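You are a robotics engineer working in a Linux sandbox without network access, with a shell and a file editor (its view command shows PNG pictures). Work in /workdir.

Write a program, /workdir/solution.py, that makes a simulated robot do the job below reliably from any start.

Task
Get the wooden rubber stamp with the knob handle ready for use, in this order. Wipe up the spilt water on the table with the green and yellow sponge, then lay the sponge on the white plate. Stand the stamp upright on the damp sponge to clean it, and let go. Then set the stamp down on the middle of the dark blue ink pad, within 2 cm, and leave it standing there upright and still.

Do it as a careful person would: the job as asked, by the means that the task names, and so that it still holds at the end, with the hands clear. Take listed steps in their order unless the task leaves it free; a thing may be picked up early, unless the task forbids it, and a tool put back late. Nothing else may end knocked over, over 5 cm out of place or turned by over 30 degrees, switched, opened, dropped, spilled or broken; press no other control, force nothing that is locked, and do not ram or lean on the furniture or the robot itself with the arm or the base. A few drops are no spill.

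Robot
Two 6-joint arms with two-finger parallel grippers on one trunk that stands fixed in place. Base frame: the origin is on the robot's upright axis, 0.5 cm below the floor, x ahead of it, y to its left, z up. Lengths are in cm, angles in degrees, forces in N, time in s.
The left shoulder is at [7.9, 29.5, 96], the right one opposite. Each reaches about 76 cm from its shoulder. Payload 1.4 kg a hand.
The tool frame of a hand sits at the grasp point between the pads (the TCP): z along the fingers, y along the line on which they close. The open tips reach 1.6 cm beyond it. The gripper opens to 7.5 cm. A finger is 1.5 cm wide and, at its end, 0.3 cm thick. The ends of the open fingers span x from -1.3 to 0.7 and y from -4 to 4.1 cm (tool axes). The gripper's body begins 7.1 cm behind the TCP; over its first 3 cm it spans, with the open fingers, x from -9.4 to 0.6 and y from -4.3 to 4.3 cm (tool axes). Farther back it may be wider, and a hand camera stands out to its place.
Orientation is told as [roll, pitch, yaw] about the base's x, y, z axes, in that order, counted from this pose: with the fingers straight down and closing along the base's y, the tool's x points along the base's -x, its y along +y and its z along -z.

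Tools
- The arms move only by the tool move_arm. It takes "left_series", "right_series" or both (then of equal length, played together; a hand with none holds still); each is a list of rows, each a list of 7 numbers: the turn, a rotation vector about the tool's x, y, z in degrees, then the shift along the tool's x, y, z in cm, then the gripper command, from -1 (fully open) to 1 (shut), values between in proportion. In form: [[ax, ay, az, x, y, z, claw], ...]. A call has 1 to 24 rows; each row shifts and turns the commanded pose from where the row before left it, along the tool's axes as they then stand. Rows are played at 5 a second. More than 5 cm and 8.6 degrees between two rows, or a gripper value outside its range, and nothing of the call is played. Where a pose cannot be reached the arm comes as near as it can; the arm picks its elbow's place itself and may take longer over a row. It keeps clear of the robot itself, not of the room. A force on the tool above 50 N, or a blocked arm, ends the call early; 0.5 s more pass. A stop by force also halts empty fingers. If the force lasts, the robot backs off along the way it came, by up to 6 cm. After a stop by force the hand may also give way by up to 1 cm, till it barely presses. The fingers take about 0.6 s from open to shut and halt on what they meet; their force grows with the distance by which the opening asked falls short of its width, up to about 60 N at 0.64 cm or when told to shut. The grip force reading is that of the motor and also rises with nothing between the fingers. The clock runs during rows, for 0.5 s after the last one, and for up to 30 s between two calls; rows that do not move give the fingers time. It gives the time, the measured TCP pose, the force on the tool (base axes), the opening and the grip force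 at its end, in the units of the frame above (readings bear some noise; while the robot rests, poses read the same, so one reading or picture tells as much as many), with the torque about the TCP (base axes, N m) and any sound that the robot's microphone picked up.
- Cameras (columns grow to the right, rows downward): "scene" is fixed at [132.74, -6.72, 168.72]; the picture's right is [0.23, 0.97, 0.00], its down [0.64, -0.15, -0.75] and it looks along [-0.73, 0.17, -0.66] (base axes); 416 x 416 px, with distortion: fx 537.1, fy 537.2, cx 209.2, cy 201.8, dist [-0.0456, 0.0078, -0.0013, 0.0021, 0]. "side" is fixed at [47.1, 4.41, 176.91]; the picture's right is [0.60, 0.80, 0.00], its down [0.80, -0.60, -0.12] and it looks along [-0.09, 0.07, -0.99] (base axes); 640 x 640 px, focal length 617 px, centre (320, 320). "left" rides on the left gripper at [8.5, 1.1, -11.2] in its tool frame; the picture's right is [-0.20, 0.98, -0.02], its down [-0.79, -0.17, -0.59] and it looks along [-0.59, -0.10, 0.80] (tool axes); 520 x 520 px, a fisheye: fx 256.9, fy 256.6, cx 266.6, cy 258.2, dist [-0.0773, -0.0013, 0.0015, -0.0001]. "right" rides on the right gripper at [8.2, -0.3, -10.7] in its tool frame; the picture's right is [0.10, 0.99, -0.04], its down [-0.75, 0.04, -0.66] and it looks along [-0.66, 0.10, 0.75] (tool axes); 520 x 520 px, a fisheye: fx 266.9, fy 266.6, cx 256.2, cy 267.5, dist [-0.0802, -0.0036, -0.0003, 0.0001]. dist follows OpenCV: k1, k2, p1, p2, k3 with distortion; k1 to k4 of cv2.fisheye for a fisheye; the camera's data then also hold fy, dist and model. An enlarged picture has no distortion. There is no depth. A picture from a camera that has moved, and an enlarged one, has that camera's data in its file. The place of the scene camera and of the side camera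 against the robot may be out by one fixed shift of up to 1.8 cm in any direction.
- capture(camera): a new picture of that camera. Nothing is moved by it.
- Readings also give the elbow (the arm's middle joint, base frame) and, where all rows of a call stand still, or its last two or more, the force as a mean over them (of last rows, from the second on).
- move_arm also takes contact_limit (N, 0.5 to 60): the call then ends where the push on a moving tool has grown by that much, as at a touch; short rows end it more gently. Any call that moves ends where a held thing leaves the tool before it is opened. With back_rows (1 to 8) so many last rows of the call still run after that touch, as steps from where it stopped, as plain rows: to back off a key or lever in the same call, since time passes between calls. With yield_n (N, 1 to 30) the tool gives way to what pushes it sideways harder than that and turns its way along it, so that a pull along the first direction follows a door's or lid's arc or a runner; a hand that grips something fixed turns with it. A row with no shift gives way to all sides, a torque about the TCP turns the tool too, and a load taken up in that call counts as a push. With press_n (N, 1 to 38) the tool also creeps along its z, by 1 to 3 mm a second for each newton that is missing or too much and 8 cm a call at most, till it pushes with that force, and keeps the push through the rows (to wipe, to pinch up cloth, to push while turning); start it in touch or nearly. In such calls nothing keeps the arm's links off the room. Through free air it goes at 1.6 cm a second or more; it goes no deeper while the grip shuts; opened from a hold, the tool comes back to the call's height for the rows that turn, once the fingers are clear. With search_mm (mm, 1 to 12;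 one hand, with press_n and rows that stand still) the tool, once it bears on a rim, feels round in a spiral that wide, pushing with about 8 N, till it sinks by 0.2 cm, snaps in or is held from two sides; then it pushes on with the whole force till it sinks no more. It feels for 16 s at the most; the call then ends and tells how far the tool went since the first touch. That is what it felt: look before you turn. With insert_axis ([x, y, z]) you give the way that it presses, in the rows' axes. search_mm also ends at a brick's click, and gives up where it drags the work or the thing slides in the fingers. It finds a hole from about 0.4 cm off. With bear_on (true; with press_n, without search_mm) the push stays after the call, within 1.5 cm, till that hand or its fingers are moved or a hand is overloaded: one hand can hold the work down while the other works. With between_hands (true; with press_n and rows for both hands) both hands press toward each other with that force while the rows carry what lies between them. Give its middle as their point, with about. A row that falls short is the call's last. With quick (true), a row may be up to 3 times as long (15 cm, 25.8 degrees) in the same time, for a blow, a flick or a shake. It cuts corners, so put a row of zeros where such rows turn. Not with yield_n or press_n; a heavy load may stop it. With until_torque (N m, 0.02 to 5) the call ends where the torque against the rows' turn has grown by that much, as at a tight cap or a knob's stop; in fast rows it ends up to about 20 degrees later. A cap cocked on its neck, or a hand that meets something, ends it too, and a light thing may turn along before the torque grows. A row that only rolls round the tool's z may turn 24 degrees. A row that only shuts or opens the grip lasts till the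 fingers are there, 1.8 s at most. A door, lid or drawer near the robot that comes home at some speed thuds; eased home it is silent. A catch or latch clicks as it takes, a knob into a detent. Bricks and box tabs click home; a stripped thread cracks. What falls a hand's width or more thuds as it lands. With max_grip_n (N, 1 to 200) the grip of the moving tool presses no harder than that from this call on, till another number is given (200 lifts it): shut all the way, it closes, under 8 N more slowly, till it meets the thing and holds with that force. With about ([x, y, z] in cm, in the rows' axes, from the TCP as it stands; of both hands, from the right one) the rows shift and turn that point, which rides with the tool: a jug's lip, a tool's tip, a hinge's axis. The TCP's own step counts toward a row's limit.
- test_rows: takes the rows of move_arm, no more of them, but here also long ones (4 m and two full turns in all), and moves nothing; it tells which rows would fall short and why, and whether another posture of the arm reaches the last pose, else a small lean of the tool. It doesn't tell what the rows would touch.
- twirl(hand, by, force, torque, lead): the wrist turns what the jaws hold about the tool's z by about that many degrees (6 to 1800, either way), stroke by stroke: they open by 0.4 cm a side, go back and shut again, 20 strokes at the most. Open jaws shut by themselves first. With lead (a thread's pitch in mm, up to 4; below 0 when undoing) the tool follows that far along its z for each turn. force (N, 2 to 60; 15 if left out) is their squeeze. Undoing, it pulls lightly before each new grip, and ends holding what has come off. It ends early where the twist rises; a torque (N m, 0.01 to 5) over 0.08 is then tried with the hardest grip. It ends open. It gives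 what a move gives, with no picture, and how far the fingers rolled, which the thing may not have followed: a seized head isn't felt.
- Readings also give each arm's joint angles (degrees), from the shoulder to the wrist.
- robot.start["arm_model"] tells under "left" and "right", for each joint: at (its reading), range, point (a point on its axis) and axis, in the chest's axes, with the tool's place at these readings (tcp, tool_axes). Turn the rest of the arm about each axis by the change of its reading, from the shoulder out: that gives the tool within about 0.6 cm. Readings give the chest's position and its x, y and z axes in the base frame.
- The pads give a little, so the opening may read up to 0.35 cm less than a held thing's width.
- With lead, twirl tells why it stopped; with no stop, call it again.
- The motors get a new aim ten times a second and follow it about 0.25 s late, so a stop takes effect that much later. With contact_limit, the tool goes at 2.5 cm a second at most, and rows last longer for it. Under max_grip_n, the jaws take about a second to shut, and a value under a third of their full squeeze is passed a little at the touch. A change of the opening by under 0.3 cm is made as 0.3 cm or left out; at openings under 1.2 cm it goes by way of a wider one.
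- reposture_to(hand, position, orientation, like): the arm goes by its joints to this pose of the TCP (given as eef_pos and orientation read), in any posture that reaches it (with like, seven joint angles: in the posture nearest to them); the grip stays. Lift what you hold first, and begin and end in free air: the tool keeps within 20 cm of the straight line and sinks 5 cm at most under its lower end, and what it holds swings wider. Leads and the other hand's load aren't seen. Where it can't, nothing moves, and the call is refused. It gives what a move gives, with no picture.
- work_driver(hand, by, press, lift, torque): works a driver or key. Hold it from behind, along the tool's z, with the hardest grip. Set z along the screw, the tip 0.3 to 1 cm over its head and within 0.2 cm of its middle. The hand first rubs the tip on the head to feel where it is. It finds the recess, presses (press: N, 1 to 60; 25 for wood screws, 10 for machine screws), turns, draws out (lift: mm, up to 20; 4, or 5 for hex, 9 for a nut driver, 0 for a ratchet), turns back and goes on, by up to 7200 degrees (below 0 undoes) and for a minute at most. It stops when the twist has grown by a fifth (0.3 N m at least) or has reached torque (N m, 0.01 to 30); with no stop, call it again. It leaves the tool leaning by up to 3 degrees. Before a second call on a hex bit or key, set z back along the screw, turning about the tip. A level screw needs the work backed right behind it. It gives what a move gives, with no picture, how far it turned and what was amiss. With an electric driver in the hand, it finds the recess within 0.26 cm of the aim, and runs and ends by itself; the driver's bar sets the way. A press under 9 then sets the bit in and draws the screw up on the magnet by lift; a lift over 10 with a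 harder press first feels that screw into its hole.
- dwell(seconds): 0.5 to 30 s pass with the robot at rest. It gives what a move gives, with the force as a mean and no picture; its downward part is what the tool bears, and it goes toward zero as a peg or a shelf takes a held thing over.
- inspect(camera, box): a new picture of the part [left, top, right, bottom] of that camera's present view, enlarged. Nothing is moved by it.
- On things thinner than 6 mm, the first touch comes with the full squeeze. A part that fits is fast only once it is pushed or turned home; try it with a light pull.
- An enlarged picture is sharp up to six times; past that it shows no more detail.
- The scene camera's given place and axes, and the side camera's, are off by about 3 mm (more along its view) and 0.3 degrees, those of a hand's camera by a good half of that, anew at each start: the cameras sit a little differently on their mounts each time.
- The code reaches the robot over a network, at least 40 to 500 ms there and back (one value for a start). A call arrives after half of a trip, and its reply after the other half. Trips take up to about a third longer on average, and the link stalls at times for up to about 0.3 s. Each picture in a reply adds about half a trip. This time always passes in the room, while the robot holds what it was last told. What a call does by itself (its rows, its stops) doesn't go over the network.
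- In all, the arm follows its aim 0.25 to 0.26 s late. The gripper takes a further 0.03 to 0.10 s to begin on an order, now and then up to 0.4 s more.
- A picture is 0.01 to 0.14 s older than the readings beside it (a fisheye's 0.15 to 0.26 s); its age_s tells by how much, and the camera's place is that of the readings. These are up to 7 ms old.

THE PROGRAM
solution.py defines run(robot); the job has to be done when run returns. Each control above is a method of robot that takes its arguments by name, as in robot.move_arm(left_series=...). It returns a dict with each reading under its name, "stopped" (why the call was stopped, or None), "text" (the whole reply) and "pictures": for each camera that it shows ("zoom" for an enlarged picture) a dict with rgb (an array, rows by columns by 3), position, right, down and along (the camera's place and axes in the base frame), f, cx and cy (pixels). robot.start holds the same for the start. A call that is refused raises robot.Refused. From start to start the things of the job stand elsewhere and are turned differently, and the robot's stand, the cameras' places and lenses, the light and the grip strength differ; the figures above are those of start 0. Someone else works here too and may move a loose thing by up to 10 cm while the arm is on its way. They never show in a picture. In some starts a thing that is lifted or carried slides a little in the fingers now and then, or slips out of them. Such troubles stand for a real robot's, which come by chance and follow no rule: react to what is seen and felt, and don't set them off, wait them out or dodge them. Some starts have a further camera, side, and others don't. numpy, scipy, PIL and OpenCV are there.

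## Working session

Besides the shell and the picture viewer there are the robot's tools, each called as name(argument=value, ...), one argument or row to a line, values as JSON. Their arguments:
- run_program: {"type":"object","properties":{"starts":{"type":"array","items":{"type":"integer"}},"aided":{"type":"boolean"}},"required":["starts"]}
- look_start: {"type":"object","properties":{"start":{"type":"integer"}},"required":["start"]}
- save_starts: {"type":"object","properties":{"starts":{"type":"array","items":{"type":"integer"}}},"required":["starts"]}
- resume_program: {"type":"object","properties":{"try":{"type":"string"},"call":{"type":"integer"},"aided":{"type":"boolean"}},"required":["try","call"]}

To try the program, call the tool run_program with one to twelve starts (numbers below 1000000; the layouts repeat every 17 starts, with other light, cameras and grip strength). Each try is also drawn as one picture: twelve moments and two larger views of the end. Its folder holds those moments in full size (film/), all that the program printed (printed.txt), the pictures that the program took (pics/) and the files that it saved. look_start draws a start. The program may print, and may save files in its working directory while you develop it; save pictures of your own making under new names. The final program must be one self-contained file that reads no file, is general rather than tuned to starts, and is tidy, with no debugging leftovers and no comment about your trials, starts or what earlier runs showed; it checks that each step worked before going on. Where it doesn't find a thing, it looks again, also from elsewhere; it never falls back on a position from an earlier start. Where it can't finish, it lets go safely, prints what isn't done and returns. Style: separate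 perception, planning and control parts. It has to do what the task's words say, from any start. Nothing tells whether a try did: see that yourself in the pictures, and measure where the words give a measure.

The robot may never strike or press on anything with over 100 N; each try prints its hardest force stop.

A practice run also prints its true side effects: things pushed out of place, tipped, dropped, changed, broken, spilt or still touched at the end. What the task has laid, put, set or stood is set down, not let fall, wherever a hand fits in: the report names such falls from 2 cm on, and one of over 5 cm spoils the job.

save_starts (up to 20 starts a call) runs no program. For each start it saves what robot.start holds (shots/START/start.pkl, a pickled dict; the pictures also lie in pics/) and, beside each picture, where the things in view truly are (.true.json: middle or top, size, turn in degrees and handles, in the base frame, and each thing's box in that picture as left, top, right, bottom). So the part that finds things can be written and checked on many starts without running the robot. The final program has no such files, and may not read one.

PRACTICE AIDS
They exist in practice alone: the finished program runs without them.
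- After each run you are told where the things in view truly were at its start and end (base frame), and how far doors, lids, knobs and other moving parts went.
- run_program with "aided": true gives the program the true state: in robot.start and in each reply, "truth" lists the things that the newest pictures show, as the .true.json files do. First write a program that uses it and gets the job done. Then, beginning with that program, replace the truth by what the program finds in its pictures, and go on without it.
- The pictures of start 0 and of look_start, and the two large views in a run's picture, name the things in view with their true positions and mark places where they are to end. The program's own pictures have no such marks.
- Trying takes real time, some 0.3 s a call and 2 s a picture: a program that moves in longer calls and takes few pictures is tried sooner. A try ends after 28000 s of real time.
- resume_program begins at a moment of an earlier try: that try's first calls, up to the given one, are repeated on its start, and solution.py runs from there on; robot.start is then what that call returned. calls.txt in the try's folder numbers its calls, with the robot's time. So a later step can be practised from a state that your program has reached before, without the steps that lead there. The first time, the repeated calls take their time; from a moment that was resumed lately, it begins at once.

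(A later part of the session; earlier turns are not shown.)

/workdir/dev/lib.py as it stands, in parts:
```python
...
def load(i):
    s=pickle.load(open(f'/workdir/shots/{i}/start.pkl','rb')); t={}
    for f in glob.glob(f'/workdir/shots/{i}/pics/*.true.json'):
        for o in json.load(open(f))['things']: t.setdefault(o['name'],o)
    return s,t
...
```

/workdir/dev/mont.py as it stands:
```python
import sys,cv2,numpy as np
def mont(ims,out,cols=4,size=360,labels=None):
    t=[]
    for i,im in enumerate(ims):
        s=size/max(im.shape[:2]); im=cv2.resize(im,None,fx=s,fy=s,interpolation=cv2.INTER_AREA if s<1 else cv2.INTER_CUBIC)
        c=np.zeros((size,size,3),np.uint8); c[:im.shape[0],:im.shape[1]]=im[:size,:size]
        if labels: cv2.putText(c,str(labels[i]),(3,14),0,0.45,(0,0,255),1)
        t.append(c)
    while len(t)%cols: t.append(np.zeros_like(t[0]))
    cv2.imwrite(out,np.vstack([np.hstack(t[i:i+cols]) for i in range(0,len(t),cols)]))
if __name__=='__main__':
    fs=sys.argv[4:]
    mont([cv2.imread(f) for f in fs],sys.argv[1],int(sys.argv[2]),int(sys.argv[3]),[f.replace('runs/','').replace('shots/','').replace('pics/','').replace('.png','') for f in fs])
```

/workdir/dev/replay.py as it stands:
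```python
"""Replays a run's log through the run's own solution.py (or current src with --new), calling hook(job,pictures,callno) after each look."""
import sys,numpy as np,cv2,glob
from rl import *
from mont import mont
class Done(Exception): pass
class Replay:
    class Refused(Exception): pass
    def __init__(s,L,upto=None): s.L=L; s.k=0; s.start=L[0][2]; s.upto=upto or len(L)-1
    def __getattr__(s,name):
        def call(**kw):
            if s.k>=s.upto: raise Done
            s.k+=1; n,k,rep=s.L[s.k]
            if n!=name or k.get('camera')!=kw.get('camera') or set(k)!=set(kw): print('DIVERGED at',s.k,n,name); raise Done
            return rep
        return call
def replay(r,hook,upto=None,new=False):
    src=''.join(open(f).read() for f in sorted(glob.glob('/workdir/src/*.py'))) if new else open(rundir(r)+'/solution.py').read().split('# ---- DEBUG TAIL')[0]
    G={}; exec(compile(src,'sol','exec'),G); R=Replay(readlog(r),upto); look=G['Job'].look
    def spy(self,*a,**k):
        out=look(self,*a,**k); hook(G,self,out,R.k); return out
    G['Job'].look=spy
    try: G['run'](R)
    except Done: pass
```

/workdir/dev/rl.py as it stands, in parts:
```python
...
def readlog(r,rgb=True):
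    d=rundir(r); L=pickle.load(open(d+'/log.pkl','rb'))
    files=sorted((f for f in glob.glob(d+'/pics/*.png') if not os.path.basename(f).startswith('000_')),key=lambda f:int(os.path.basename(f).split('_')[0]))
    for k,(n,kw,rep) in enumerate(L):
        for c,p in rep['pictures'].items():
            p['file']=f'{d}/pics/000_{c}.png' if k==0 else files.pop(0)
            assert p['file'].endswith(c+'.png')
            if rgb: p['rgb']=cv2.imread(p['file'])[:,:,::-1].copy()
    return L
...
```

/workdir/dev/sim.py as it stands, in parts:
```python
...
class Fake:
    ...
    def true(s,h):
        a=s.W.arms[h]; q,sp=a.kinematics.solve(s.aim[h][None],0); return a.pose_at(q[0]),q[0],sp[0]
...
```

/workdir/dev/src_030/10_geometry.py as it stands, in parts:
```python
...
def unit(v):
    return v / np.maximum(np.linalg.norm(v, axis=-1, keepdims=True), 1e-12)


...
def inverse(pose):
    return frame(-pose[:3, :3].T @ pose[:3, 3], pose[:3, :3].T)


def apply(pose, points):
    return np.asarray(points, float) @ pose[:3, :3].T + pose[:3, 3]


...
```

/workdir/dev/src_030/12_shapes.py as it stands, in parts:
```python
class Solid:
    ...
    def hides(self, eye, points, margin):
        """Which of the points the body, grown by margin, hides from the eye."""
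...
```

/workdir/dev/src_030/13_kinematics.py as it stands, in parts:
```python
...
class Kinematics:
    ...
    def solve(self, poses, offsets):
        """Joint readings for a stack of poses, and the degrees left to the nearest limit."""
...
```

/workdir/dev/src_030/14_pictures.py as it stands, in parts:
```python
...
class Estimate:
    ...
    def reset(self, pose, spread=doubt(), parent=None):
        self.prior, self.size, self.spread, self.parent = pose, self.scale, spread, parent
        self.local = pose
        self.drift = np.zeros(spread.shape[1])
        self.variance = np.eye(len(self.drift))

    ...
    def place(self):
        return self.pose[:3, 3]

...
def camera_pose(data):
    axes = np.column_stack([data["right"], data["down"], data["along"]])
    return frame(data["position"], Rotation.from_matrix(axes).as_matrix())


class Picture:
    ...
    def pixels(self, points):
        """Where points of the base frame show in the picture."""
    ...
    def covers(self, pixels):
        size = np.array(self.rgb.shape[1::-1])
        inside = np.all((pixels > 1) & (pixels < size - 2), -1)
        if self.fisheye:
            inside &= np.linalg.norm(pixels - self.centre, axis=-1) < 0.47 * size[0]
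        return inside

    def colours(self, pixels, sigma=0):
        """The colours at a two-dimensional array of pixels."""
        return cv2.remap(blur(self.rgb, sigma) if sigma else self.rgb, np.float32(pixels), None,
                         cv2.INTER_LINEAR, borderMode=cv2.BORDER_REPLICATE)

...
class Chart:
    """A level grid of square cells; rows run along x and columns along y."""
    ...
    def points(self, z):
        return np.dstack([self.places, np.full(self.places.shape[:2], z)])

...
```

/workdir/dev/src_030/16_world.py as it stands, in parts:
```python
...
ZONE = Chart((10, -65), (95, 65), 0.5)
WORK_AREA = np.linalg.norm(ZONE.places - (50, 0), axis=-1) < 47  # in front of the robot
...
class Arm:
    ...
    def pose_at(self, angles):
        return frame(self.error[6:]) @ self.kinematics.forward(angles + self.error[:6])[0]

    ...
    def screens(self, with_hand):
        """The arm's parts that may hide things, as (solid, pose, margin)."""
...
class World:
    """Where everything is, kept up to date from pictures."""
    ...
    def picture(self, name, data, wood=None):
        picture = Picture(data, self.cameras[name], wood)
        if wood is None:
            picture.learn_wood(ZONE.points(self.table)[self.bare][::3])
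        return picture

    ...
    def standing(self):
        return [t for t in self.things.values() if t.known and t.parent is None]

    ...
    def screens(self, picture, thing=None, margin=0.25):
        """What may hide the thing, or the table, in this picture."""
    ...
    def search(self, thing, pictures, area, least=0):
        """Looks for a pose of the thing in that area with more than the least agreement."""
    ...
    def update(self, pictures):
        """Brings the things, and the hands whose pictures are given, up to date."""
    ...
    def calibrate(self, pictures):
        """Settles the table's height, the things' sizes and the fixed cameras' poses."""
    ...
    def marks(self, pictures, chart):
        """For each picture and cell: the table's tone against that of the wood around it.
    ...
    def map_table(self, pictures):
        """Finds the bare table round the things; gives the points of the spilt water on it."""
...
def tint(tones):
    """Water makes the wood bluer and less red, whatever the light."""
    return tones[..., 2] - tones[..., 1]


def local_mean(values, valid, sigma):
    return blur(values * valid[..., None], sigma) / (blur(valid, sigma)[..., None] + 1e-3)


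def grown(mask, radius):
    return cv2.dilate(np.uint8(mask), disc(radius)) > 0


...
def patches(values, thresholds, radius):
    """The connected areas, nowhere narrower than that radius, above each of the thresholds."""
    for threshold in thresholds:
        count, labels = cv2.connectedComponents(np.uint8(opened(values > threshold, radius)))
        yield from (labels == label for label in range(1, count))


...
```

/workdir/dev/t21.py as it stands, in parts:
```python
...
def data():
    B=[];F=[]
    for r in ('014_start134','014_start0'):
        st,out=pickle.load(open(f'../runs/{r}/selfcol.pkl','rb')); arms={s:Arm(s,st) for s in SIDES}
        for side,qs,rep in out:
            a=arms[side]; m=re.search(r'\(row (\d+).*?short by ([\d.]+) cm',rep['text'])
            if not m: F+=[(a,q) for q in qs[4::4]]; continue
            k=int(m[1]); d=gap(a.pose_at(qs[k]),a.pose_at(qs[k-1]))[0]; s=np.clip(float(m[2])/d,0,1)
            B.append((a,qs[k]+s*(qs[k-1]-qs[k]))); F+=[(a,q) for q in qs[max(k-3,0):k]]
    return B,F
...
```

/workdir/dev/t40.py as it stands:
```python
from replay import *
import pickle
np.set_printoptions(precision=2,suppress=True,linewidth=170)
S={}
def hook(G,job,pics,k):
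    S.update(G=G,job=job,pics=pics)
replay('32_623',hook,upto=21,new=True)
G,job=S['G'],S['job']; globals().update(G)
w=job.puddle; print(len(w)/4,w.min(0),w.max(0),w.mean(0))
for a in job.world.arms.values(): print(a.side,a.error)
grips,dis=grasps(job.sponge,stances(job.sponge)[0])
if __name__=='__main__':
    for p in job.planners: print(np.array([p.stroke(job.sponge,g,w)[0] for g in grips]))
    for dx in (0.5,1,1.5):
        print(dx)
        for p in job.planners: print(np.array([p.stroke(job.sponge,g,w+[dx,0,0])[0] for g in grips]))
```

```bash
cd /workdir/dev && cat > t41.py <<'E'
from t40 import *
W=job.world; pics=S['pics']
L=W.marks(pics,ZONE)
ims=[];lab=[]
def show(x): return cv2.applyColorMap(np.uint8(np.clip(128+x.filled(0)*1200,0,255)),cv2.COLORMAP_JET)*(~np.ma.getmaskarray(x))[...,None].astype(np.uint8)
for p,l in zip(pics,L):
    px=p.pixels(ZONE.points(W.table)); im=np.uint8(p.colours(px))[:,:,::-1]*p.covers(px)[...,None].astype(np.uint8)
    ims.append(np.hstack([im,show(tint(l))]))
m=show(tint(L.mean(0))); ims.append(np.hstack([m*0+np.uint8(np.clip(W.clutter*30,0,255))[...,None],m]))
cv2.imwrite('../pics/m.png',cv2.resize(np.vstack(ims),None,fx=1.6,fy=1.6,interpolation=cv2.INTER_NEAREST))
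def cands(excess, cell, likelihood):
    known, excess = ~np.ma.getmaskarray(excess)[..., 0], excess.filled(0)
    for patch in patches(tint(excess), (0.035, 0.02), 1 / cell):
        area = patch.sum() * cell ** 2
        if not 8 < area < 150: continue
        shore = grown(patch, 1.5 / cell) & ~grown(patch, 0.5 / cell)
        if known[shore].mean() < 0.5: continue
        tone = np.median(excess[patch], 0) - np.median(excess[shore & known], 0)
        contrast = tint(tone) - np.percentile(abs(tint(excess[shore & known])), 85)
        narrow, wide = np.sqrt(np.linalg.eigvalsh(np.cov(np.nonzero(patch))))
        un = np.ptp(np.percentile(excess[patch][:, 0], [10, 90]))
        score = (min(contrast, 0.06) * min(area, 25) * known[shore].mean()* likelihood[patch].mean() * np.exp(-(un / 0.3) ** 4))
        print(ZONE.places[patch].mean(0),area,'tone',tone,'con %.3f known %.2f lik %.2f un %.2f ratio %.1f score %.2f'%(contrast,known[shore].mean(),likelihood[patch].mean(),un,wide/narrow,score))
places = np.array([t.place[:2] for t in W.standing()])
cands(L.mean(0),ZONE.cell,np.exp(-(np.linalg.norm(ZONE.places - places.mean(0), axis=-1) / 50) ** 2))
E
python3 t41.py | tail -30; ls t*.py | tr '\n' ' '; cat t6.py; grep -l find_puddle *.py; grep -l map_table *.py
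```

```text
Trying again: no hand can get the sponge to the water
19.25 [15.   -8.   75.82] [19.5  -2.5  75.82] [17.17 -5.32 75.82]
left [ 0.28  0.25 -0.42 -0.84  0.6   3.94 -1.64  0.7  -0.12]
right [ 0.97 -0.51  0.54 -1.53  3.15  2.65 -1.58  0.76 -0.42]
[17.06 -4.9 ] 15.5 tone [ 0.01 -0.    0.07] con 0.030 known 0.79 lik 0.70 un 0.03 ratio 1.8 score 0.26
[ 24.96 -54.12] 11.25 tone [ 0.03 -0.01  0.01] con -0.017 known 1.00 lik 0.25 un 0.04 ratio 1.2 score -0.05
[84.43 -6.3 ] 13.0 tone [-0.19 -0.02  0.09] con 0.077 known 0.75 lik 0.55 un 0.35 ratio 1.3 score 0.05
[17.17 -5.32] 19.25 tone [ 0.01 -0.    0.06] con 0.034 known 0.78 lik 0.70 un 0.03 ratio 1.9 score 0.36
[ 25.35 -54.44] 40.25 tone [ 0.03 -0.01  0.01] con -0.008 known 1.00 lik 0.25 un 0.05 ratio 1.5 score -0.05
[23.56 20.44] 11.0 tone [-0.08 -0.01  0.02] con 0.004 known 1.00 lik 0.70 un 0.03 ratio 1.7 score 0.03
[ 55.13 -63.89] 16.5 tone [ 0.15 -0.    0.03] con 0.011 known 1.00 lik 0.18 un 0.16 ratio 2.2 score 0.03
[ 85.77 -43.04] 40.5 tone [ 0.1  -0.01  0.01] con -0.005 known 1.00 lik 0.25 un 0.11 ratio 3.0 score -0.03
[84.34 -6.18] 16.0 tone [-0.17 -0.01  0.07] con 0.065 known 0.73 lik 0.55 un 0.36 ratio 1.2 score 0.05
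t1.py t10.py t11.py t12.py t13.py t14.py t15.py t16.py t17.py t18.py t19.py t2.py t20.py t21.py t22.py t23.py t24.py t25.py t26.py t27.py t28.py t29.py t3.py t30.py t31.py t32.py t33.py t34.py t35.py t36.py t37.py t38.py t39.py t4.py t40.py t41.py t5.py t6.py t7.py t8.py t9.py from lib import *
def build(i,noside=True):
    s,t=load(i)
    if noside: del s['pictures']['side']
    W=World(s); P={c:W.picture(c,d) for c,d in s['pictures'].items()}
    for th in W.things.values(): any(W.search(th,[P[c]],WORK_AREA) for c in W.fixed)
    W.calibrate([P[c] for c in W.fixed]); E=W.update(list(P.values()))
    return W,P,E,t
if __name__=='__main__':
  ims=[];lab=[]
  for i in ([int(a) for a in sys.argv[2:]] or sorted(starts(),key=lambda i:i%17)):
    W,P,E,t=build(i,sys.argv[1]=='n'); t0=time.time(); w=W.map_table(list(P.values())); TP=true_poses(t); m=W.things['pad'].place-TP['pad'][:3,3]
    ag=[agreement([e for e in E if e.picture is P[c]]) for c in SIDES]
    print(i%17,i,(w.mean(0)-m)[:2].round(1) if len(w) else None,len(w)/4,'' if min(ag)>.7 else ag,end=' | ')
    if i<18:
        L=W.survey(list(P.values()),ZONE).mean(0); im=cv2.applyColorMap(np.clip(128+L.filled(0)*900,0,255).astype(np.uint8),cv2.COLORMAP_JET); im[L.mask]=0
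        im[W.clutter==0]=(255,0,255); im[(W.inland>0)&(W.inland<.8)]=255; ims.append(im); lab.append(i)
  print(time.time()-t0)
  cv2.imwrite('/workdir/pics/m.png',np.vstack([np.hstack(ims[k:k+6]) for k in (0,6,12)]))
plain_030.py
nowater_tail.py
plain_030.py
sim.py
t10.py
t27.py
t28.py
t37.py
t38.py
t39.py
t6.py
t7.py
t8.py
```

View /workdir/pics/m.png

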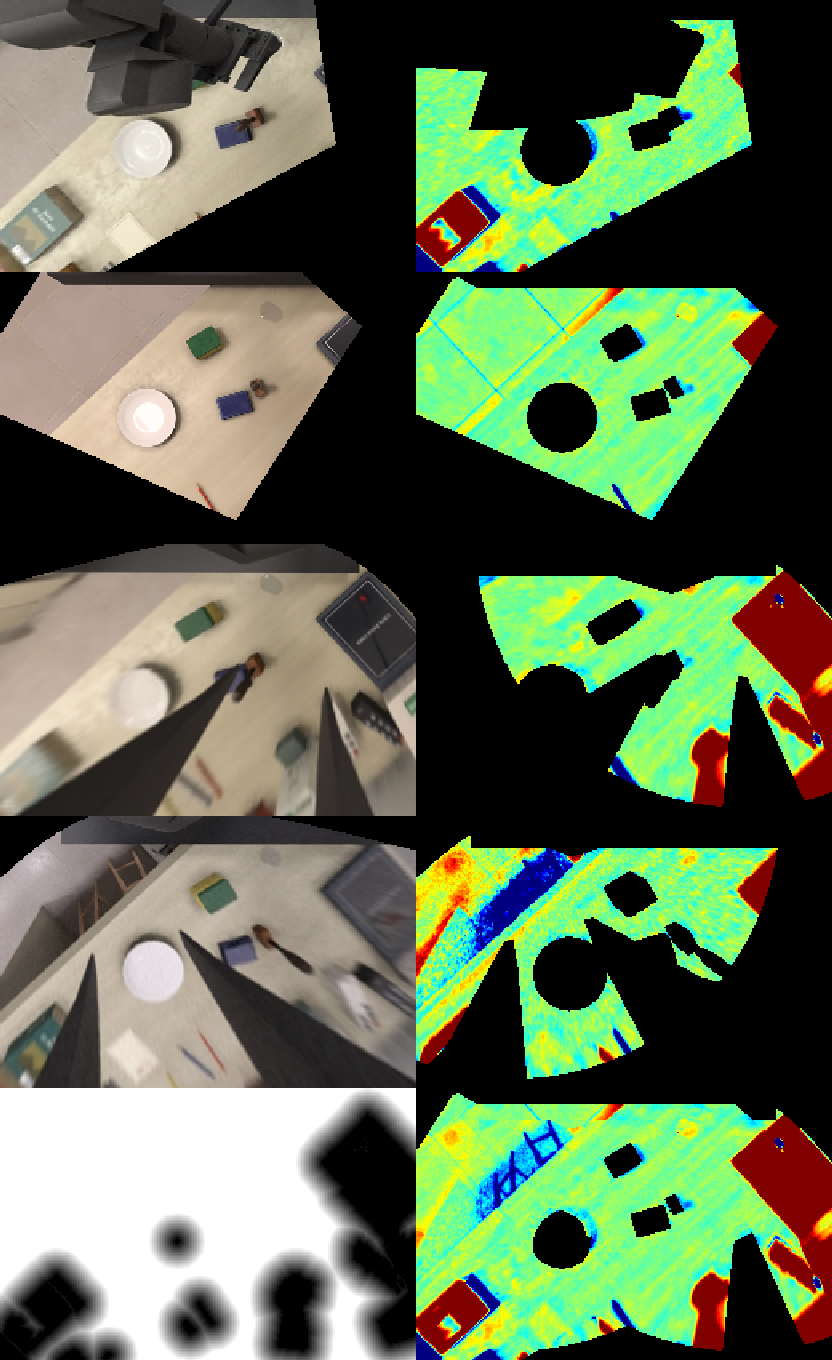

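```bash
cd /workdir/dev && ls ../runs/*/log.pkl | wc -l && ls ../runs/*/log.pkl | sed 's#../runs/##; s#_start.*##' | uniq -c | tr '\n' ' ' && cat t39.py && ls ../shots | wc -l && cat ../runs/030_start623/pics/020_left.json && ls -d ../runs/02[5-9]* ../runs/030* | tr '\n' ' '
```

```text
108
      1 002       1 005       1 006       1 007       6 008      12 009      12 010      12 013       8 015       8 016      12 017      12 018       1 026       6 027       1 028      12 029       2 032 import io,contextlib,lib
from replay import *
for r in sys.argv[1:]:
    G={}; exec(compile(open(rundir(r)+'/solution.py').read(),'sol','exec'),G); R=Replay(readlog(r)); wl=G['World'].water_left; mt=G['World'].map_table; out=[]; ims=[]
    def both(W,p,w):
        for f in (wl,lib.World.water_left): o=f(W,p,w); out.append(f'{len(o[0])/16:.1f}/{o[1].mean():.2f}')
        C=G['Chart'](w.mean(0)-8,w.mean(0)+8,0.07); ims.append(np.uint8(p[0].colours(p[0].pixels(C.points(W.table)))[...,::-1]))
    def spm(W,p): w=mt(W,p); out.append(f'puddle {len(w)/4:.0f} before'); both(W,p,w); return w
    def spy(W,p,w): out.append('after'); both(W,p,w); raise Done
    G['World'].water_left=spy; G['World'].map_table=spm
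    with contextlib.redirect_stdout(io.StringIO()):
        try: G['_run'](G['_Spy'](R))
        except Done: pass
    print(r,*out,flush=True); cv2.imwrite(f'/tmp/w_{r}.png',np.vstack([ims[0],ims[-1]]))
63
{"position": [9.81, 36.73, 107.17], "right": [0.3855, 0.9211, -0.0549], "down": [0.4892, -0.1536, 0.8585], "along": [0.7824, -0.3578, -0.5098], "f": 256.3, "cx": 263.0, "cy": 268.5, "fy": 256.0, "dist": [-0.0397, 0.0047, 0.0006, -0.0003], "model": "fisheye", "age_s": 0.206}../runs/025_start421 ../runs/026_start421 ../runs/027_start311 ../runs/027_start408 ../runs/027_start410 ../runs/027_start415 ../runs/027_start421 ../runs/027_start423 ../runs/028_start408 ../runs/029_start510 ../runs/029_start511 ../runs/029_start513 ../runs/029_start514 ../runs/029_start515 ../runs/029_start516 ../runs/029_start517 ../runs/029_start519 ../runs/029_start521 ../runs/029_start523 ../runs/029_start524 ../runs/029_start534 ../runs/030_start612 ../runs/030_start614 ../runs/030_start616 ../runs/030_start619 ../runs/030_start620 ../runs/030_start622 ../runs/030_start623 ../runs/030_start624 ../runs/030_start625 ../runs/030_start627 ../runs/030_start628 ../runs/030_start640 
```

```bash
cd /workdir && for d in runs/0[1-3]*_start*; do [ -f $d/log.pkl ] || { n=${d##*start}; [ -d shots/$n ] || echo -n "$n "; }; done; echo; ls runs/009_start100/pics | grep png | head -24 | tr '\n' ' '; ls -d runs/009* | tr '\n' ' '
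```

```text
111 111 134 408 409 410 412 413 415 416 418 420 421 423 424 421 421 421 421 421 421 614 616 619 620 622 624 625 627 628 
runs/009_start10 runs/009_start11 runs/009_start12 runs/009_start13 runs/009_start14 runs/009_start15 runs/009_start16 runs/009_start4 runs/009_start5 runs/009_start6 runs/009_start8 runs/009_start9 ls: cannot access 'runs/009_start100/pics': No such file or directory
```

save_starts(
  starts=[409,412,413,416,418,420,424,614,616,619,620,622,624,625,627,628],
)

```text
shots/409: start.pkl, pics/000_scene.true.json, pics/000_right.true.json, pics/000_left.true.json, pics/000_side.true.json
shots/412: start.pkl, pics/000_scene.true.json, pics/000_right.true.json, pics/000_left.true.json, pics/000_side.true.json
shots/413: start.pkl, pics/000_scene.true.json, pics/000_right.true.json, pics/000_left.true.json, pics/000_side.true.json
shots/416: start.pkl, pics/000_scene.true.json, pics/000_right.true.json, pics/000_left.true.json, pics/000_side.true.json
shots/418: start.pkl, pics/000_scene.true.json, pics/000_right.true.json, pics/000_left.true.json, pics/000_side.true.json
shots/420: start.pkl, pics/000_scene.true.json, pics/000_right.true.json, pics/000_left.true.json, pics/000_side.true.json
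shots/424: start.pkl, pics/000_scene.true.json, pics/000_right.true.json, pics/000_left.true.json, pics/000_side.true.json
shots/614: start.pkl, pics/000_scene.true.json, pics/000_right.true.json, pics/000_left.true.json, pics/000_side.true.json
shots/616: start.pkl, pics/000_scene.true.json, pics/000_right.true.json, pics/000_left.true.json, pics/000_side.true.json
shots/619: start.pkl, pics/000_scene.true.json, pics/000_right.true.json, pics/000_left.true.json, pics/000_side.true.json
shots/620: start.pkl, pics/000_scene.true.json, pics/000_right.true.json, pics/000_left.true.json, pics/000_side.true.json
shots/622: start.pkl, pics/000_scene.true.json, pics/000_right.true.json, pics/000_left.true.json, pics/000_side.true.json
shots/624: start.pkl, pics/000_scene.true.json, pics/000_right.true.json, pics/000_left.true.json, pics/000_side.true.json
shots/625: start.pkl, pics/000_scene.true.json, pics/000_right.true.json, pics/000_left.true.json, pics/000_side.true.json
shots/627: start.pkl, pics/000_scene.true.json, pics/000_right.true.json, pics/000_left.true.json, pics/000_side.true.json
shots/628: start.pkl, pics/000_scene.true.json, pics/000_right.true.json, pics/000_left.true.json, pics/000_side.true.json
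```

```bash
cd /workdir/dev && cat > mkset.py <<'E'
"""survey pictures of every run -> /tmp/set/START.pkl (world after the first look, with its pictures)"""
from lib import *
import lib
def data(f):
    d=json.load(open(f[:-4]+'.json')); d['rgb']=cv2.imread(f)[:,:,::-1].copy(); return d
def one(d):
    n=int(d.split('start')[1])
    if os.path.exists(f'/workdir/shots/{n}'): s=load(n)[0]
    else:
        s=pickle.load(open(d+'/log.pkl','rb'))[0][2]
    files=sorted(glob.glob(d+'/pics/*.png'),key=lambda f:int(os.path.basename(f).split('_')[0]))
    cam=lambda f:os.path.basename(f)[:-4].split('_')[1]
    files=[f for f in files if not os.path.basename(f).startswith('000_')]
    k=[cam(f) for f in files].index('zoom'); first=files[:k]; j=k
    while cam(files[j])=='zoom': j+=1
    zooms=files[k:j]; second=files[j:j+k]
    s['pictures']={cam(f):data(f) for f in first}
    W=World(s); P={c:W.picture(c,x) for c,x in s['pictures'].items()}
    for th,c in product(W.things.values(),W.fixed):
        if not th.known: W.search(th,[P[c]],WORK_AREA)
    fixed=[P[c] for c in W.fixed]
    for z in map(data,zooms):
        c=min(W.fixed,key=lambda c:np.linalg.norm(P[c].eye-z['position'])); fixed.append(W.picture(c,z,P[c].wood))
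    W.calibrate(fixed); W.update(list(P.values()))
    D={cam(f):data(f) for f in second}
    for h,a in W.arms.items():
        mount=inverse(a.read_pose)@camera_pose(s['pictures'][h]); T=camera_pose(D[h])@inverse(mount)
        a.read_pose=T; a.angles=a.kinematics.solve(T[None],0)[0][0]; a.hand.reset(a.pose_at(a.angles))
    P2={c:W.picture(c,x) for c,x in D.items()}; W.update(list(P2.values())); W.cover={}
    for p in P2.values(): p.rgb=np.uint8(p.rgb)
    pickle.dump((W,P2),open(f'/tmp/set/{n}.pkl','wb')); return n,[t.name for t in W.things.values() if not t.sure]
if __name__=='__main__':
    os.makedirs('/tmp/set',exist_ok=True); todo={}
    for d in sorted(glob.glob('/workdir/runs/0*_start*')):
        n=int(d.split('start')[1])
        if int(d.split('/')[-1][:3])>=8 and (os.path.exists(d+'/log.pkl') or os.path.exists(f'/workdir/shots/{n}')): todo.setdefault(n,d)
    for n,d in list(todo.items())[int(sys.argv[1])::2]:
        if os.path.exists(f'/tmp/set/{n}.pkl'): continue
        try: print(*one(d),end='; ',flush=True)
        except Exception as e: print(d,repr(e))
E
export OMP_NUM_THREADS=1 OPENBLAS_NUM_THREADS=1; (python3 mkset.py 0 > /tmp/a.txt 2>&1 & python3 mkset.py 1 > /tmp/b.txt 2>&1; wait); cat /tmp/a.txt /tmp/b.txt | cut -c1-1500
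```

```text
0 []; 15 []; 6 []; 10 []; 12 []; 14 []; 4 []; 8 []; 100 []; 102 []; 104 []; 106 []; 109 []; 113 []; 107 []; 112 []; 116 []; 128 []; 137 []; 145 []; 3 []; 208 []; 214 []; 219 []; 227 []; 237 []; 253 []; 309 []; 311 []; 313 []; 317 []; 320 []; 409 []; 413 []; 418 []; 424 []; 408 []; 415 []; 510 []; 513 []; 515 []; 517 []; 521 []; 524 []; 612 []; 616 []; 620 []; 623 []; 625 []; 628 []; 1 []; 2 []; 7 []; 11 []; 13 []; 16 []; 5 []; 9 []; 101 []; 103 []; 105 []; 108 []; 111 []; 115 []; 110 []; 114 []; 126 []; 134 []; 140 []; 151 []; 206 []; 211 []; 217 []; 221 []; 230 []; 245 []; 307 []; 310 []; 312 []; 314 []; 318 []; 321 []; 412 []; 416 []; 420 []; 421 []; 410 []; 423 []; 511 []; 514 []; 516 []; 519 []; 523 []; 534 []; 614 []; 619 []; 622 []; 624 []; 627 []; 640 []; 
```

```bash
cd /workdir/dev && cat > pset.py <<'E'
from lib import *
import lib
def names(): return sorted((int(f[:-4]) for f in os.listdir('/tmp/set') if f[0].isdigit()),key=lambda n:(n%17,n))
def get(n):
    W,P=pickle.load(open(f'/tmp/set/{n}.pkl','rb'))
    for p in P.values(): p.rgb=np.float32(p.rgb)
    return W,P
E
cat > t42.py <<'E'
from pset import *
R={}
for n in names():
    W,P=get(n); w=W.map_table(list(P.values())); R[n]=(w,W.things['pad'].place)
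rel={l:np.median([R[n][0].mean(0)-R[n][1] for n in R if n%17==l and len(R[n][0])],0) for l in range(17)}
T={n:R[n][1]+rel[n%17] for n in R}; pickle.dump(T,open('/tmp/set/true.pkl','wb'))
rows=[]
for n in R:
    W,P=get(n); w=R[n][0]; C=Chart(T[n]-9,T[n]+9,0.25); L=W.marks(list(P.values()),C); r=np.linalg.norm(C.places-T[n][:2],axis=-1); out=[]
    for c,l in zip(P,L):
        a,b=l[r<1.8],l[(r>5)&(r<6.5)]
        if a.count()>0.5*a.size and b.count():
            t=np.ma.median(a,0)-np.ma.median(b,0); out.append(f'{c[:2]} {100*t[0]:3.0f},{100*tint(t):2.0f}')
    print(n%17,n,T[n][:2].round(0),len(w)//4,'' if len(w) and np.linalg.norm(w.mean(0)-T[n])<1.2 else f'OFF{(w.mean(0)-T[n])[:2].round(0)}',' | '.join(out))
E
python3 t42.py 2>/dev/null
```

```text
0 0 [27. 21.] 33  sc -24, 9 | le -23,10 | ri -24,10
0 102 [26. 22.] 34  sc  -2, 9 | le  -1, 8 | ri  -2, 9
0 221 [26. 22.] 36  sc  -1, 9 | si  -1, 8 | le   0, 9 | ri  -2, 8
0 408 [28. 22.] 36  sc  -7,10 | le  -6, 9 | ri -10, 9
0 510 [28. 23.] 40  sc  -9, 8 | le  -7, 7 | ri  -9, 9
0 612 [28. 22.] 35  sc -20, 9 | si -20,10 | le -20, 9 | ri -21,10
1 1 [29. 21.] 32  sc -19,10 | le -20, 7 | ri -22, 8
1 103 [29. 21.] 31  sc -14, 9 | le -17, 8 | ri -17, 8
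1 137 [31. 22.] 35  sc -10,11 | le -13,10 | ri -12,10
1 307 [29. 22.] 39  sc -14, 8 | si -17, 7 | le -17, 8 | ri -17, 8
1 409 [31. 21.] 31  sc   0, 8 | si  -2, 7 | le  -2, 6 | ri  -4, 6
1 511 [31. 21.] 35  sc  -6, 8 | si  -5,10 | le  -7, 7 | ri  -7,10
2 2 [31. 19.] 29  sc -17, 4 | si -14, 3 | le -19, 4 | ri -18, 5
2 104 [30. 20.] 39  sc  -1, 7 | si   0, 7 | le  -1, 7 | ri  -0, 8
2 206 [31. 19.] 35  sc  -7,10 | le  -9, 8 | ri  -8,10
2 410 [31. 21.] 33  sc -16,10 | le -17, 7 | ri -17, 9
2 614 [31. 21.] 36  sc -16, 7 | si -18, 7 | le -18, 7 | ri -18, 8
3 3 [32. 18.] 30  sc -26, 7 | le -28, 7 | ri -28,10
3 105 [34. 19.] 35  sc  -0, 9 | le  -1, 8 | ri  -1,10
3 309 [33. 19.] 31  sc -12, 5 | le -12, 3 | ri -13, 6
3 513 [33. 18.] 36  sc  -7,10 | le  -8, 9 | ri  -8,12
4 4 [32. 22.] 39  sc -11, 7 | le -13, 7 | ri -12, 9
4 106 [30. 22.] 32  sc -17, 9 | si -19, 8 | le -19, 6 | ri -21, 8
4 140 [31. 22.] 37  sc  -4,10 | si  -4,11 | le  -5,10 | ri  -5,11
4 208 [32. 21.] 37  sc  -9,10 | le -11, 7 | ri -12,10
4 310 [30. 22.] 36  sc -11,10 | si -13,11 | le -14, 9 | ri -15,11
4 412 [33. 22.] 37  sc -11,12 | si -13, 8 | le -14, 9 | ri -16,10
4 514 [33. 22.] 38  sc  -5, 7 | le  -5, 6 | ri  -8, 7
4 616 [32. 23.] 34  sc  -9, 9 | si  -9, 9 | le -10, 7 | ri -11, 8
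5 5 [28. 22.] 33  sc -10, 9 | si -11, 8 | le -12, 9 | ri -11,10
5 107 [29. 24.] 37  sc -10, 8 | le -11, 6 | ri -13, 7
5 311 [29. 23.] 35  sc -21, 6 | le -23, 6 | ri -23, 8
5 413 [28. 23.] 37  sc -18, 7 | si -19, 7 | le -21, 6 | ri -21, 8
5 515 [29. 22.] 34  sc  -1, 9 | si  -1, 7 | le  -2, 8 | ri  -2,10
6 6 [25. 16.] 40  sc  -0,10 | ri   3, 9
6 108 [25. 17.] 35  sc -10, 8 | si  -6, 8 | ri  -5, 7
6 227 [23. 17.] 36  sc -14, 7 | le  -9, 8 | ri -10, 8
6 312 [24. 18.] 33  sc -12,11 | si -12,10 | le  -9,10 | ri -10,10
6 516 [25. 17.] 37  sc -21,10 | ri -17,13
7 7 [25. 19.] 35  sc  -6, 7 | si  -6, 6 | ri  -4, 7
7 109 [26. 18.] 36  sc -12, 5 | si -14, 5 | ri -13, 7
7 126 [26. 19.] 34  sc  -3, 9 | si  -4, 9 | ri  -2, 8
7 211 [27. 18.] 36  sc  -7, 7 | si  -6, 8 | ri  -7, 9
7 245 [28. 17.] 34  sc  -8, 9 | ri  -9, 9
7 313 [25. 17.] 37  ri  -4, 7
7 415 [25. 18.] 43  sc  -3,10 | ri  -1, 9
7 517 [27. 17.] 36  sc -15,11 | ri -15, 9
7 534 [25. 19.] 31  sc -17, 9 | ri -14, 8
7 619 [25. 18.] 36  sc -10, 7 | si -14, 6 | ri -11, 8
8 8 [28. 18.] 34  sc -16, 9 | le -17, 8 | ri -16, 9
8 110 [29. 18.] 34  sc  -2,10 | si  -4, 9 | le  -3, 8 | ri  -4, 9
8 314 [28. 20.] 33  sc -10, 3 | le -13, 5 | ri -11, 5
8 416 [29. 18.] 33  sc -12, 8 | si -13, 8 | le -13, 8 | ri -13,10
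8 620 [29. 20.] 34  sc -13, 6 | si -13, 7 | le -14, 6 | ri -14, 7
9 9 [32. 19.] 35  sc -20,12 | si -21,11 | le -21,10 | ri -23,12
9 111 [32. 19.] 34  sc -22, 6 | si -24, 6 | le -24, 6 | ri -24, 7
9 128 [33. 19.] 36  sc  -8, 9 | le  -9,10 | ri  -8, 9
9 145 [32. 19.] 32  sc -16, 9 | le -18, 8 | ri -18, 9
9 230 [32. 16.] 33  sc  -9, 5 | le -10, 5 | ri -10, 6
9 519 [33. 19.] 35  sc -16, 7 | si -17, 6 | le -17, 6 | ri -17, 8
10 10 [26. 21.] 41  sc  -0,10 | le  -2, 7 | ri   0, 7
10 112 [27. 21.] 34  sc -12, 9 | le -14, 8 | ri -11, 9
10 214 [26. 21.] 39  sc   1, 8 | le  -1, 6 | ri   1, 7
10 418 [26. 22.] 34  sc  -7, 8 | si  -8, 7 | le  -9, 8 | ri  -8, 9
10 622 [26. 20.] 33  sc -13,10 | si -16, 8 | le -18, 8 | ri -15, 8
11 11 [22. 19.] 35  sc  -8,10 | le -10,10 | ri -11, 9
11 113 [23. 18.] 34  sc -19, 9 | ri -22,10
11 317 [23. 20.] 34  sc -17,11 | si -17, 9 | ri -19,11
11 521 [24. 18.] 42  ri   1,13
11 623 [22. 19.] 17 OFF[ -5. -25.] si  -9, 2 | ri  -9, 3
11 640 [23. 18.] 33  sc -16, 8 | si -17,10 | ri -16, 9
12 12 [28. 22.] 34  sc -13,10 | le -14, 9 | ri -14,11
12 114 [28. 22.] 35  sc -11,10 | si -13, 7 | le -15, 7 | ri -13, 8
12 318 [29. 23.] 35  sc  -0, 9 | si  -1, 9 | le  -3, 9 | ri  -3, 9
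12 420 [28. 24.] 37  sc  -3,10 | si  -4, 9 | le  -5,10 | ri  -5,10
12 624 [27. 24.] 36  sc -15, 9 | si -18, 7 | le -19, 6 | ri -17, 9
13 13 [36. 20.] 38  sc -20,14 | si -20,13 | le -21,12 | ri -22,12
13 115 [35. 20.] 35  sc  -6, 9 | si  -6, 9 | le  -7, 9 | ri  -7,11
13 217 [34. 19.] 33  sc -17, 6 | si -16, 6 | le -16, 5 | ri -17, 6
13 421 [36. 21.] 32  sc  -7, 9 | si  -7, 8 | le  -7, 8 | ri  -8, 9
13 523 [37. 20.] 31  sc -20, 8 | le -21, 8 | ri -21, 8
13 625 [34. 19.] 34  sc -13, 8 | si -12, 9 | le -13, 9 | ri -15, 9
14 14 [26. 21.] 35  sc  -6,11 | si  -4,11 | ri  -4,10
14 116 [28. 20.] 36  sc -25,11 | ri -24,12
14 320 [28. 20.] 33  sc  -6, 9 | ri  -6, 8
14 524 [27. 22.] 30  sc -15, 9 | si -16, 7 | le -17, 7 | ri -15, 6
15 15 [60. 22.] 37  sc -10, 8 | le -12, 6 | ri -10, 6
15 100 [60. 19.] 35  sc -17, 5 | le -19, 7
15 134 [60. 20.] 33  sc  -7, 9 | si  -7, 8 | le  -7, 8
15 151 [60. 21.] 39  sc  -7, 8 | si  -8, 8 | le  -8, 8 | ri  -8, 6
15 219 [59. 22.] 39  sc -11, 8 | le -13, 8 | ri -13, 8
15 253 [59. 22.] 36  sc -23, 8 | si -23, 7 | le -23, 6 | ri -21, 5
15 321 [61. 20.] 41  sc  -3, 9 | le  -6, 9 | ri  -7, 9
15 423 [59. 22.] 42  sc  -4, 8 | le  -5, 9
15 627 [58. 21.] 38  sc   9,12 | si  -5, 6 | le  -6, 8 | ri  -6, 8
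16 16 [31. 19.] 34  sc -17, 8 | si -19, 8 | le -19, 7 | ri -20, 8
16 101 [32. 20.] 40  sc   7,11 | si   0, 9 | le  -0, 9 | ri  -1,10
16 237 [32. 20.] 37  sc -17, 7 | si -17, 8 | le -18, 7 | ri -18, 9
16 424 [34. 20.] 37  sc  -7,11 | si  -7, 9 | le  -6,10 | ri  -8,11
16 628 [32. 20.] 36  sc -20, 6 | si -21, 5 | le -21, 5 | ri -22, 7
```

```bash
cd /workdir/dev && cat > t43.py <<'E'
from pset import *
T=pickle.load(open('/tmp/set/true.pkl','rb'))
def wetness(t): return tint(t)-0.3*np.clip(t[...,0],-0.15,0.15)
def marks(self, pictures, chart):
        points, layers = chart.points(self.table), []
        for picture in pictures:
            tones, shown = chart.tones(picture, self.table)
            shown &= unit(picture.eye - points)[..., 2] > 0.35
            for solid, pose, margin in self.screens(picture, margin=0.5):
                back = inverse(pose)
                shown[shown] = ~solid.hides(apply(back, picture.eye), apply(back, points[shown]),margin)
            tones = local_mean(tones, shown, 0.2 / chart.cell)
            wood = shown & (abs(tint(tones) + 0.02) < 0.1) & (tones[..., 0] > -0.9)
            for _ in range(3):
                excess = tones - local_mean(tones, wood, 3 / chart.cell)
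                wood &= np.maximum(tint(excess),wetness(excess)) < 0.025
            layers.append(np.where(shown[..., None], excess, np.nan))
        return np.ma.masked_invalid(layers)
def cands(L, cell, likelihood):
    excess=L.mean(0)
    known, excess = ~np.ma.getmaskarray(excess)[..., 0], excess.filled(0)
    for k,cue in enumerate((tint(excess),wetness(excess))):
      for patch in patches(cue, (0.06,0.035, 0.02), 1 / cell):
        area = patch.sum() * cell ** 2
        if not 8 < area < 150: continue
        shore = grown(patch, 1.5 / cell) & ~grown(patch, 0.5 / cell)
        if known[shore].mean() < 0.5: continue
        tone = np.median(excess[patch], 0) - np.median(excess[shore & known], 0)
        contrast = tint(tone) - np.percentile(abs(tint(excess[shore & known])), 85)
        narrow, wide = np.sqrt(np.linalg.eigvalsh(np.cov(np.nonzero(patch))))
        un = np.ptp(np.percentile(excess[patch][:, 0], [10, 90]))
        if not(tint(tone) < 0.2 and -0.4 < tone[0] < 0.2 and wide < 2.5 * narrow): continue
        outer=grown(patch,1/cell)&~patch&known; inner=patch&grown(outer,1/cell)
        step=(local_mean(excess,inner,0.7/cell)-local_mean(excess,outer,0.7/cell))[inner]
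        yield dict(p=ZONE.places[patch].mean(0),k=k,area=area,light=tone[0],tint=tint(tone),con=contrast,known=known[shore].mean(),lik=likelihood[patch].mean(),un=un,ratio=wide/narrow,
            st=np.percentile(tint(step),20),sw=np.percentile(wetness(step),20),sw10=np.percentile(wetness(step),10),w=wetness(tone),views=L[:,patch,0].count()/patch.sum())
if __name__=='__main__':
  out={}
  for n in names()[int(sys.argv[1])::2]:
    W,P=get(n); L=marks(W,list(P.values()),ZONE)
    places = np.array([t.place[:2] for t in W.standing()]); lik=np.exp(-(np.linalg.norm(ZONE.places - places.mean(0), axis=-1) / 50) ** 2)
    for side in {0,int('side' in P)}:
        c=list(cands(L[[i for i,x in enumerate(P) if side or x!='side']],0.5,lik))
        for d in c: d['true']=np.linalg.norm(d['p']-T[n][:2])<3.2
        out[n,side]=c
  pickle.dump(out,open(f'/tmp/set/c{sys.argv[1]}.pkl','wb'))
E
export OMP_NUM_THREADS=1 OPENBLAS_NUM_THREADS=1; (python3 t43.py 0 & python3 t43.py 1; wait)
cat > t44.py <<'E'
import pickle,numpy as np
C={}; [C.update(pickle.load(open(f'/tmp/set/c{i}.pkl','rb'))) for i in (0,1)]
def fmt(d): return ' '.join(f'{k}={np.round(v,3 if k in("tint","con","st","sw","sw10","w") else 2)}' for k,v in d.items() if k not in('true','p'))+f" {d['p'].round()}"
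def rep(name,f,n=6):
    T=sorted(((max([(f(d),i) for i,d in enumerate(c) if d['true']],default=(-9,None)),k) for k,c in C.items()),key=lambda x:x[0][0])
    F=sorted(((max([(f(d),i) for i,d in enumerate(c) if not d['true']],default=(-9,None)),k) for k,c in C.items()),key=lambda x:-x[0][0])
    print(name,len(C))
    for tag,X in (('T',T),('F',F)):
        for (s,i),k in X[:n]: print(' ',tag,k,f'{s:.2f}',fmt({a:(float(b) if a!='p' else b) for a,b in C[k][i].items()}) if i is not None else '')
base=lambda d:min(d['area'],25)*d['known']*d['lik']*np.exp(-(d['un']/.3)**4)
if __name__=='__main__':
    rep('old',lambda d:min(d['con'],.06)*base(d)*(d['k']==0))
    rep('new',lambda d:min(d['sw'],.06)*base(d),9)
E
python3 t44.py
```

```text
old 154
  T (623, 0) 0.26 k=0.0 area=25.0 light=-0.11 tint=0.03 con=0.018 known=0.85 lik=0.69 un=0.06 ratio=1.05 st=0.017 sw=0.019 sw10=0.017 w=0.064 views=1.44 [23. 20.]
  T (623, 1) 0.27 k=0.0 area=25.0 light=-0.12 tint=0.027 con=0.016 known=1.0 lik=0.69 un=0.04 ratio=1.22 st=0.014 sw=0.019 sw10=0.013 w=0.062 views=2.39 [22. 20.]
  T (2, 1) 0.59 k=0.0 area=30.75 light=-0.18 tint=0.042 con=0.032 known=1.0 lik=0.74 un=0.06 ratio=1.27 st=0.024 sw=0.057 sw10=0.055 w=0.087 views=4.0 [31. 19.]
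  T (314, 0) 0.60 k=0.0 area=34.0 light=-0.12 tint=0.039 con=0.03 known=1.0 lik=0.81 un=0.07 ratio=1.32 st=0.023 sw=0.049 sw10=0.048 w=0.075 views=3.0 [28. 20.]
  T (2, 0) 0.61 k=0.0 area=30.75 light=-0.18 tint=0.043 con=0.033 known=1.0 lik=0.74 un=0.05 ratio=1.27 st=0.023 sw=0.057 sw10=0.055 w=0.088 views=3.0 [31. 19.]
  T (309, 0) 0.62 k=0.0 area=33.5 light=-0.13 tint=0.042 con=0.03 known=1.0 lik=0.82 un=0.06 ratio=1.27 st=0.021 sw=0.046 sw10=0.043 w=0.082 views=3.0 [33. 19.]
  F (115, 0) 0.83 k=0.0 area=42.75 light=-0.18 tint=0.106 con=0.056 known=1.0 lik=0.62 un=0.13 ratio=1.13 st=0.068 sw=0.094 sw10=0.085 w=0.151 views=3.0 [ 34. -23.]
  F (7, 0) 0.80 k=0.0 area=39.25 light=0.11 tint=0.063 con=0.037 known=1.0 lik=0.87 un=0.07 ratio=1.85 st=0.038 sw=0.019 sw10=0.015 w=0.031 views=1.76 [ 33. -18.]
  F (421, 1) 0.79 k=0.0 area=38.25 light=-0.14 tint=0.103 con=0.07 known=1.0 lik=0.62 un=0.19 ratio=1.11 st=0.051 sw=0.067 sw10=0.054 w=0.145 views=4.0 [ 35. -23.]
  F (105, 0) 0.77 k=0.0 area=35.25 light=-0.16 tint=0.1 con=0.057 known=1.0 lik=0.56 un=0.13 ratio=1.05 st=0.063 sw=0.097 sw10=0.084 w=0.145 views=3.0 [ 34. -25.]
  F (410, 0) 0.72 k=0.0 area=35.75 light=-0.16 tint=0.091 con=0.051 known=1.0 lik=0.6 un=0.15 ratio=1.05 st=0.05 sw=0.071 sw10=0.064 w=0.136 views=3.0 [ 33. -23.]
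  F (5, 0) 0.69 k=0.0 area=33.5 light=-0.05 tint=0.12 con=0.065 known=1.0 lik=0.55 un=0.2 ratio=1.12 st=0.059 sw=0.069 sw10=0.056 w=0.136 views=3.0 [ 31. -25.]
new 154
  T (623, 0) 0.47 k=1.0 area=35.5 light=-0.11 tint=0.03 con=0.017 known=0.83 lik=0.7 un=0.09 ratio=1.35 st=0.009 sw=0.033 sw10=0.029 w=0.063 views=1.39 [23. 19.]
  T (214, 0) 0.69 k=1.0 area=31.75 light=-0.0 tint=0.06 con=0.047 known=1.0 lik=0.77 un=0.02 ratio=1.34 st=0.032 sw=0.036 sw10=0.034 w=0.061 views=2.96 [26. 21.]
  T (623, 1) 0.78 k=1.0 area=33.0 light=-0.12 tint=0.029 con=0.02 known=1.0 lik=0.7 un=0.04 ratio=1.33 st=0.019 sw=0.045 sw10=0.044 w=0.064 views=2.31 [22. 19.]
  T (409, 0) 0.80 k=1.0 area=36.75 light=-0.02 tint=0.057 con=0.049 known=1.0 lik=0.78 un=0.04 ratio=1.32 st=0.034 sw=0.041 sw10=0.04 w=0.065 views=3.0 [31. 21.]
  T (627, 0) 0.80 k=1.0 area=35.75 light=-0.05 tint=0.062 con=0.051 known=1.0 lik=0.71 un=0.12 ratio=1.35 st=0.032 sw=0.046 sw10=0.045 w=0.078 views=2.57 [58. 22.]
  T (409, 1) 0.80 k=1.0 area=31.0 light=-0.03 tint=0.061 con=0.05 known=1.0 lik=0.78 un=0.04 ratio=1.32 st=0.037 sw=0.041 sw10=0.039 w=0.069 views=4.0 [31. 21.]
  T (104, 0) 0.80 k=0.0 area=34.0 light=-0.01 tint=0.066 con=0.054 known=1.0 lik=0.74 un=0.03 ratio=1.36 st=0.037 sw=0.044 sw10=0.042 w=0.07 views=3.0 [30. 20.]
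  T (514, 0) 0.80 k=1.0 area=32.25 light=-0.07 tint=0.054 con=0.04 known=1.0 lik=0.71 un=0.04 ratio=1.35 st=0.029 sw=0.046 sw10=0.045 w=0.075 views=3.0 [33. 22.]
  T (7, 0) 0.81 k=1.0 area=32.0 light=-0.05 tint=0.06 con=0.05 known=0.99 lik=0.8 un=0.03 ratio=1.24 st=0.031 sw=0.041 sw10=0.038 w=0.075 views=2.09 [26. 19.]
  F (416, 1) 0.95 k=1.0 area=43.5 light=-0.12 tint=0.092 con=0.029 known=1.0 lik=0.65 un=0.1 ratio=1.02 st=0.045 sw=0.059 sw10=0.052 w=0.129 views=4.0 [ 32. -26.]
  F (416, 0) 0.95 k=1.0 area=45.5 light=-0.16 tint=0.122 con=0.016 known=1.0 lik=0.65 un=0.12 ratio=1.03 st=0.07 sw=0.088 sw10=0.076 w=0.167 views=3.0 [ 32. -26.]
  F (115, 1) 0.91 k=0.0 area=42.75 light=-0.14 tint=0.08 con=0.037 known=1.0 lik=0.62 un=0.11 ratio=1.13 st=0.05 sw=0.069 sw10=0.063 w=0.121 views=4.0 [ 34. -23.]
  F (115, 0) 0.90 k=0.0 area=37.75 light=-0.18 tint=0.102 con=0.053 known=1.0 lik=0.62 un=0.12 ratio=1.15 st=0.055 sw=0.073 sw10=0.064 w=0.147 views=3.0 [ 34. -23.]
  F (11, 0) 0.89 k=1.0 area=24.25 light=-0.09 tint=0.105 con=0.012 known=1.0 lik=0.67 un=0.16 ratio=1.26 st=0.047 sw=0.06 sw10=0.035 w=0.133 views=3.0 [ 28. -25.]
  F (312, 0) 0.88 k=1.0 area=25.75 light=-0.18 tint=0.055 con=-0.0 known=1.0 lik=0.64 un=0.14 ratio=1.19 st=0.032 sw=0.057 sw10=0.05 w=0.1 views=3.0 [ 28. -25.]
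  F (314, 0) 0.85 k=1.0 area=44.75 light=-0.1 tint=0.079 con=-0.012 known=1.0 lik=0.64 un=0.16 ratio=1.01 st=0.041 sw=0.057 sw10=0.049 w=0.108 views=3.0 [ 31. -25.]
  F (410, 0) 0.85 k=0.0 area=35.75 light=-0.16 tint=0.091 con=0.051 known=1.0 lik=0.6 un=0.15 ratio=1.05 st=0.05 sw=0.071 sw10=0.064 w=0.136 views=3.0 [ 33. -23.]
  F (105, 0) 0.82 k=0.0 area=35.25 light=-0.16 tint=0.1 con=0.057 known=1.0 lik=0.56 un=0.13 ratio=1.05 st=0.063 sw=0.097 sw10=0.084 w=0.145 views=3.0 [ 34. -25.]
```

```bash
cd /workdir/dev && cat > t45.py <<'E'
from pset import *
import t44
T=pickle.load(open('/tmp/set/true.pkl','rb'))
f=lambda d:min(d['sw'],.06)*t44.base(d)
F={}
for (n,s),c in t44.C.items():
    for d in c:
        if not d['true'] and f(d)>F.get(n,(0,))[0]: F[n]=(f(d),d['p'])
top=sorted(F.items(),key=lambda x:-x[1][0]); print([(n,n%17,round(float(s),2),p.round().tolist()) for n,(s,p) in top[:36]])
ims=[];lab=[]
for n,(s,p) in top[:27:2]+[(7,(0,np.array([33,-18.]))),(623,(0,T[623][:2]))]:
    W,P=get(n); C=Chart(p-10,p+10,0.1)
    for c in ('scene','right'):
        ims.append(np.uint8(P[c].colours(P[c].pixels(C.points(W.table)))[...,::-1])); lab.append(f'{n} {c} {s:.2f}')
mont(ims,'/workdir/pics/m.png',8,150,lab)
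E
python3 t45.py
```

```text
[(416, 8, 0.95, [32.0, -26.0]), (115, 13, 0.91, [34.0, -23.0]), (11, 11, 0.89, [28.0, -25.0]), (312, 6, 0.88, [28.0, -25.0]), (314, 8, 0.85, [31.0, -25.0]), (410, 2, 0.85, [33.0, -23.0]), (105, 3, 0.82, [34.0, -25.0]), (620, 8, 0.82, [33.0, -23.0]), (408, 0, 0.79, [45.0, -29.0]), (9, 9, 0.79, [33.0, -25.0]), (0, 0, 0.79, [32.0, -23.0]), (421, 13, 0.79, [35.0, -23.0]), (640, 11, 0.78, [29.0, -26.0]), (111, 9, 0.78, [34.0, -24.0]), (524, 14, 0.78, [31.0, -24.0]), (13, 13, 0.77, [46.0, -30.0]), (510, 0, 0.76, [34.0, -21.0]), (5, 5, 0.75, [31.0, -24.0]), (128, 9, 0.73, [34.0, -24.0]), (612, 0, 0.73, [33.0, -23.0]), (318, 12, 0.73, [33.0, -22.0]), (317, 11, 0.73, [29.0, -24.0]), (113, 11, 0.72, [29.0, -26.0]), (101, 16, 0.72, [33.0, -23.0]), (307, 1, 0.71, [44.0, -30.0]), (624, 12, 0.71, [43.0, -29.0]), (514, 4, 0.7, [35.0, -24.0]), (114, 12, 0.7, [32.0, -23.0]), (413, 5, 0.69, [31.0, -23.0]), (412, 4, 0.68, [34.0, -24.0]), (112, 10, 0.68, [30.0, -26.0]), (409, 1, 0.68, [35.0, -23.0]), (614, 2, 0.66, [45.0, -31.0]), (106, 4, 0.66, [32.0, -24.0]), (515, 5, 0.64, [32.0, -24.0]), (511, 1, 0.62, [34.0, -23.0])]
```

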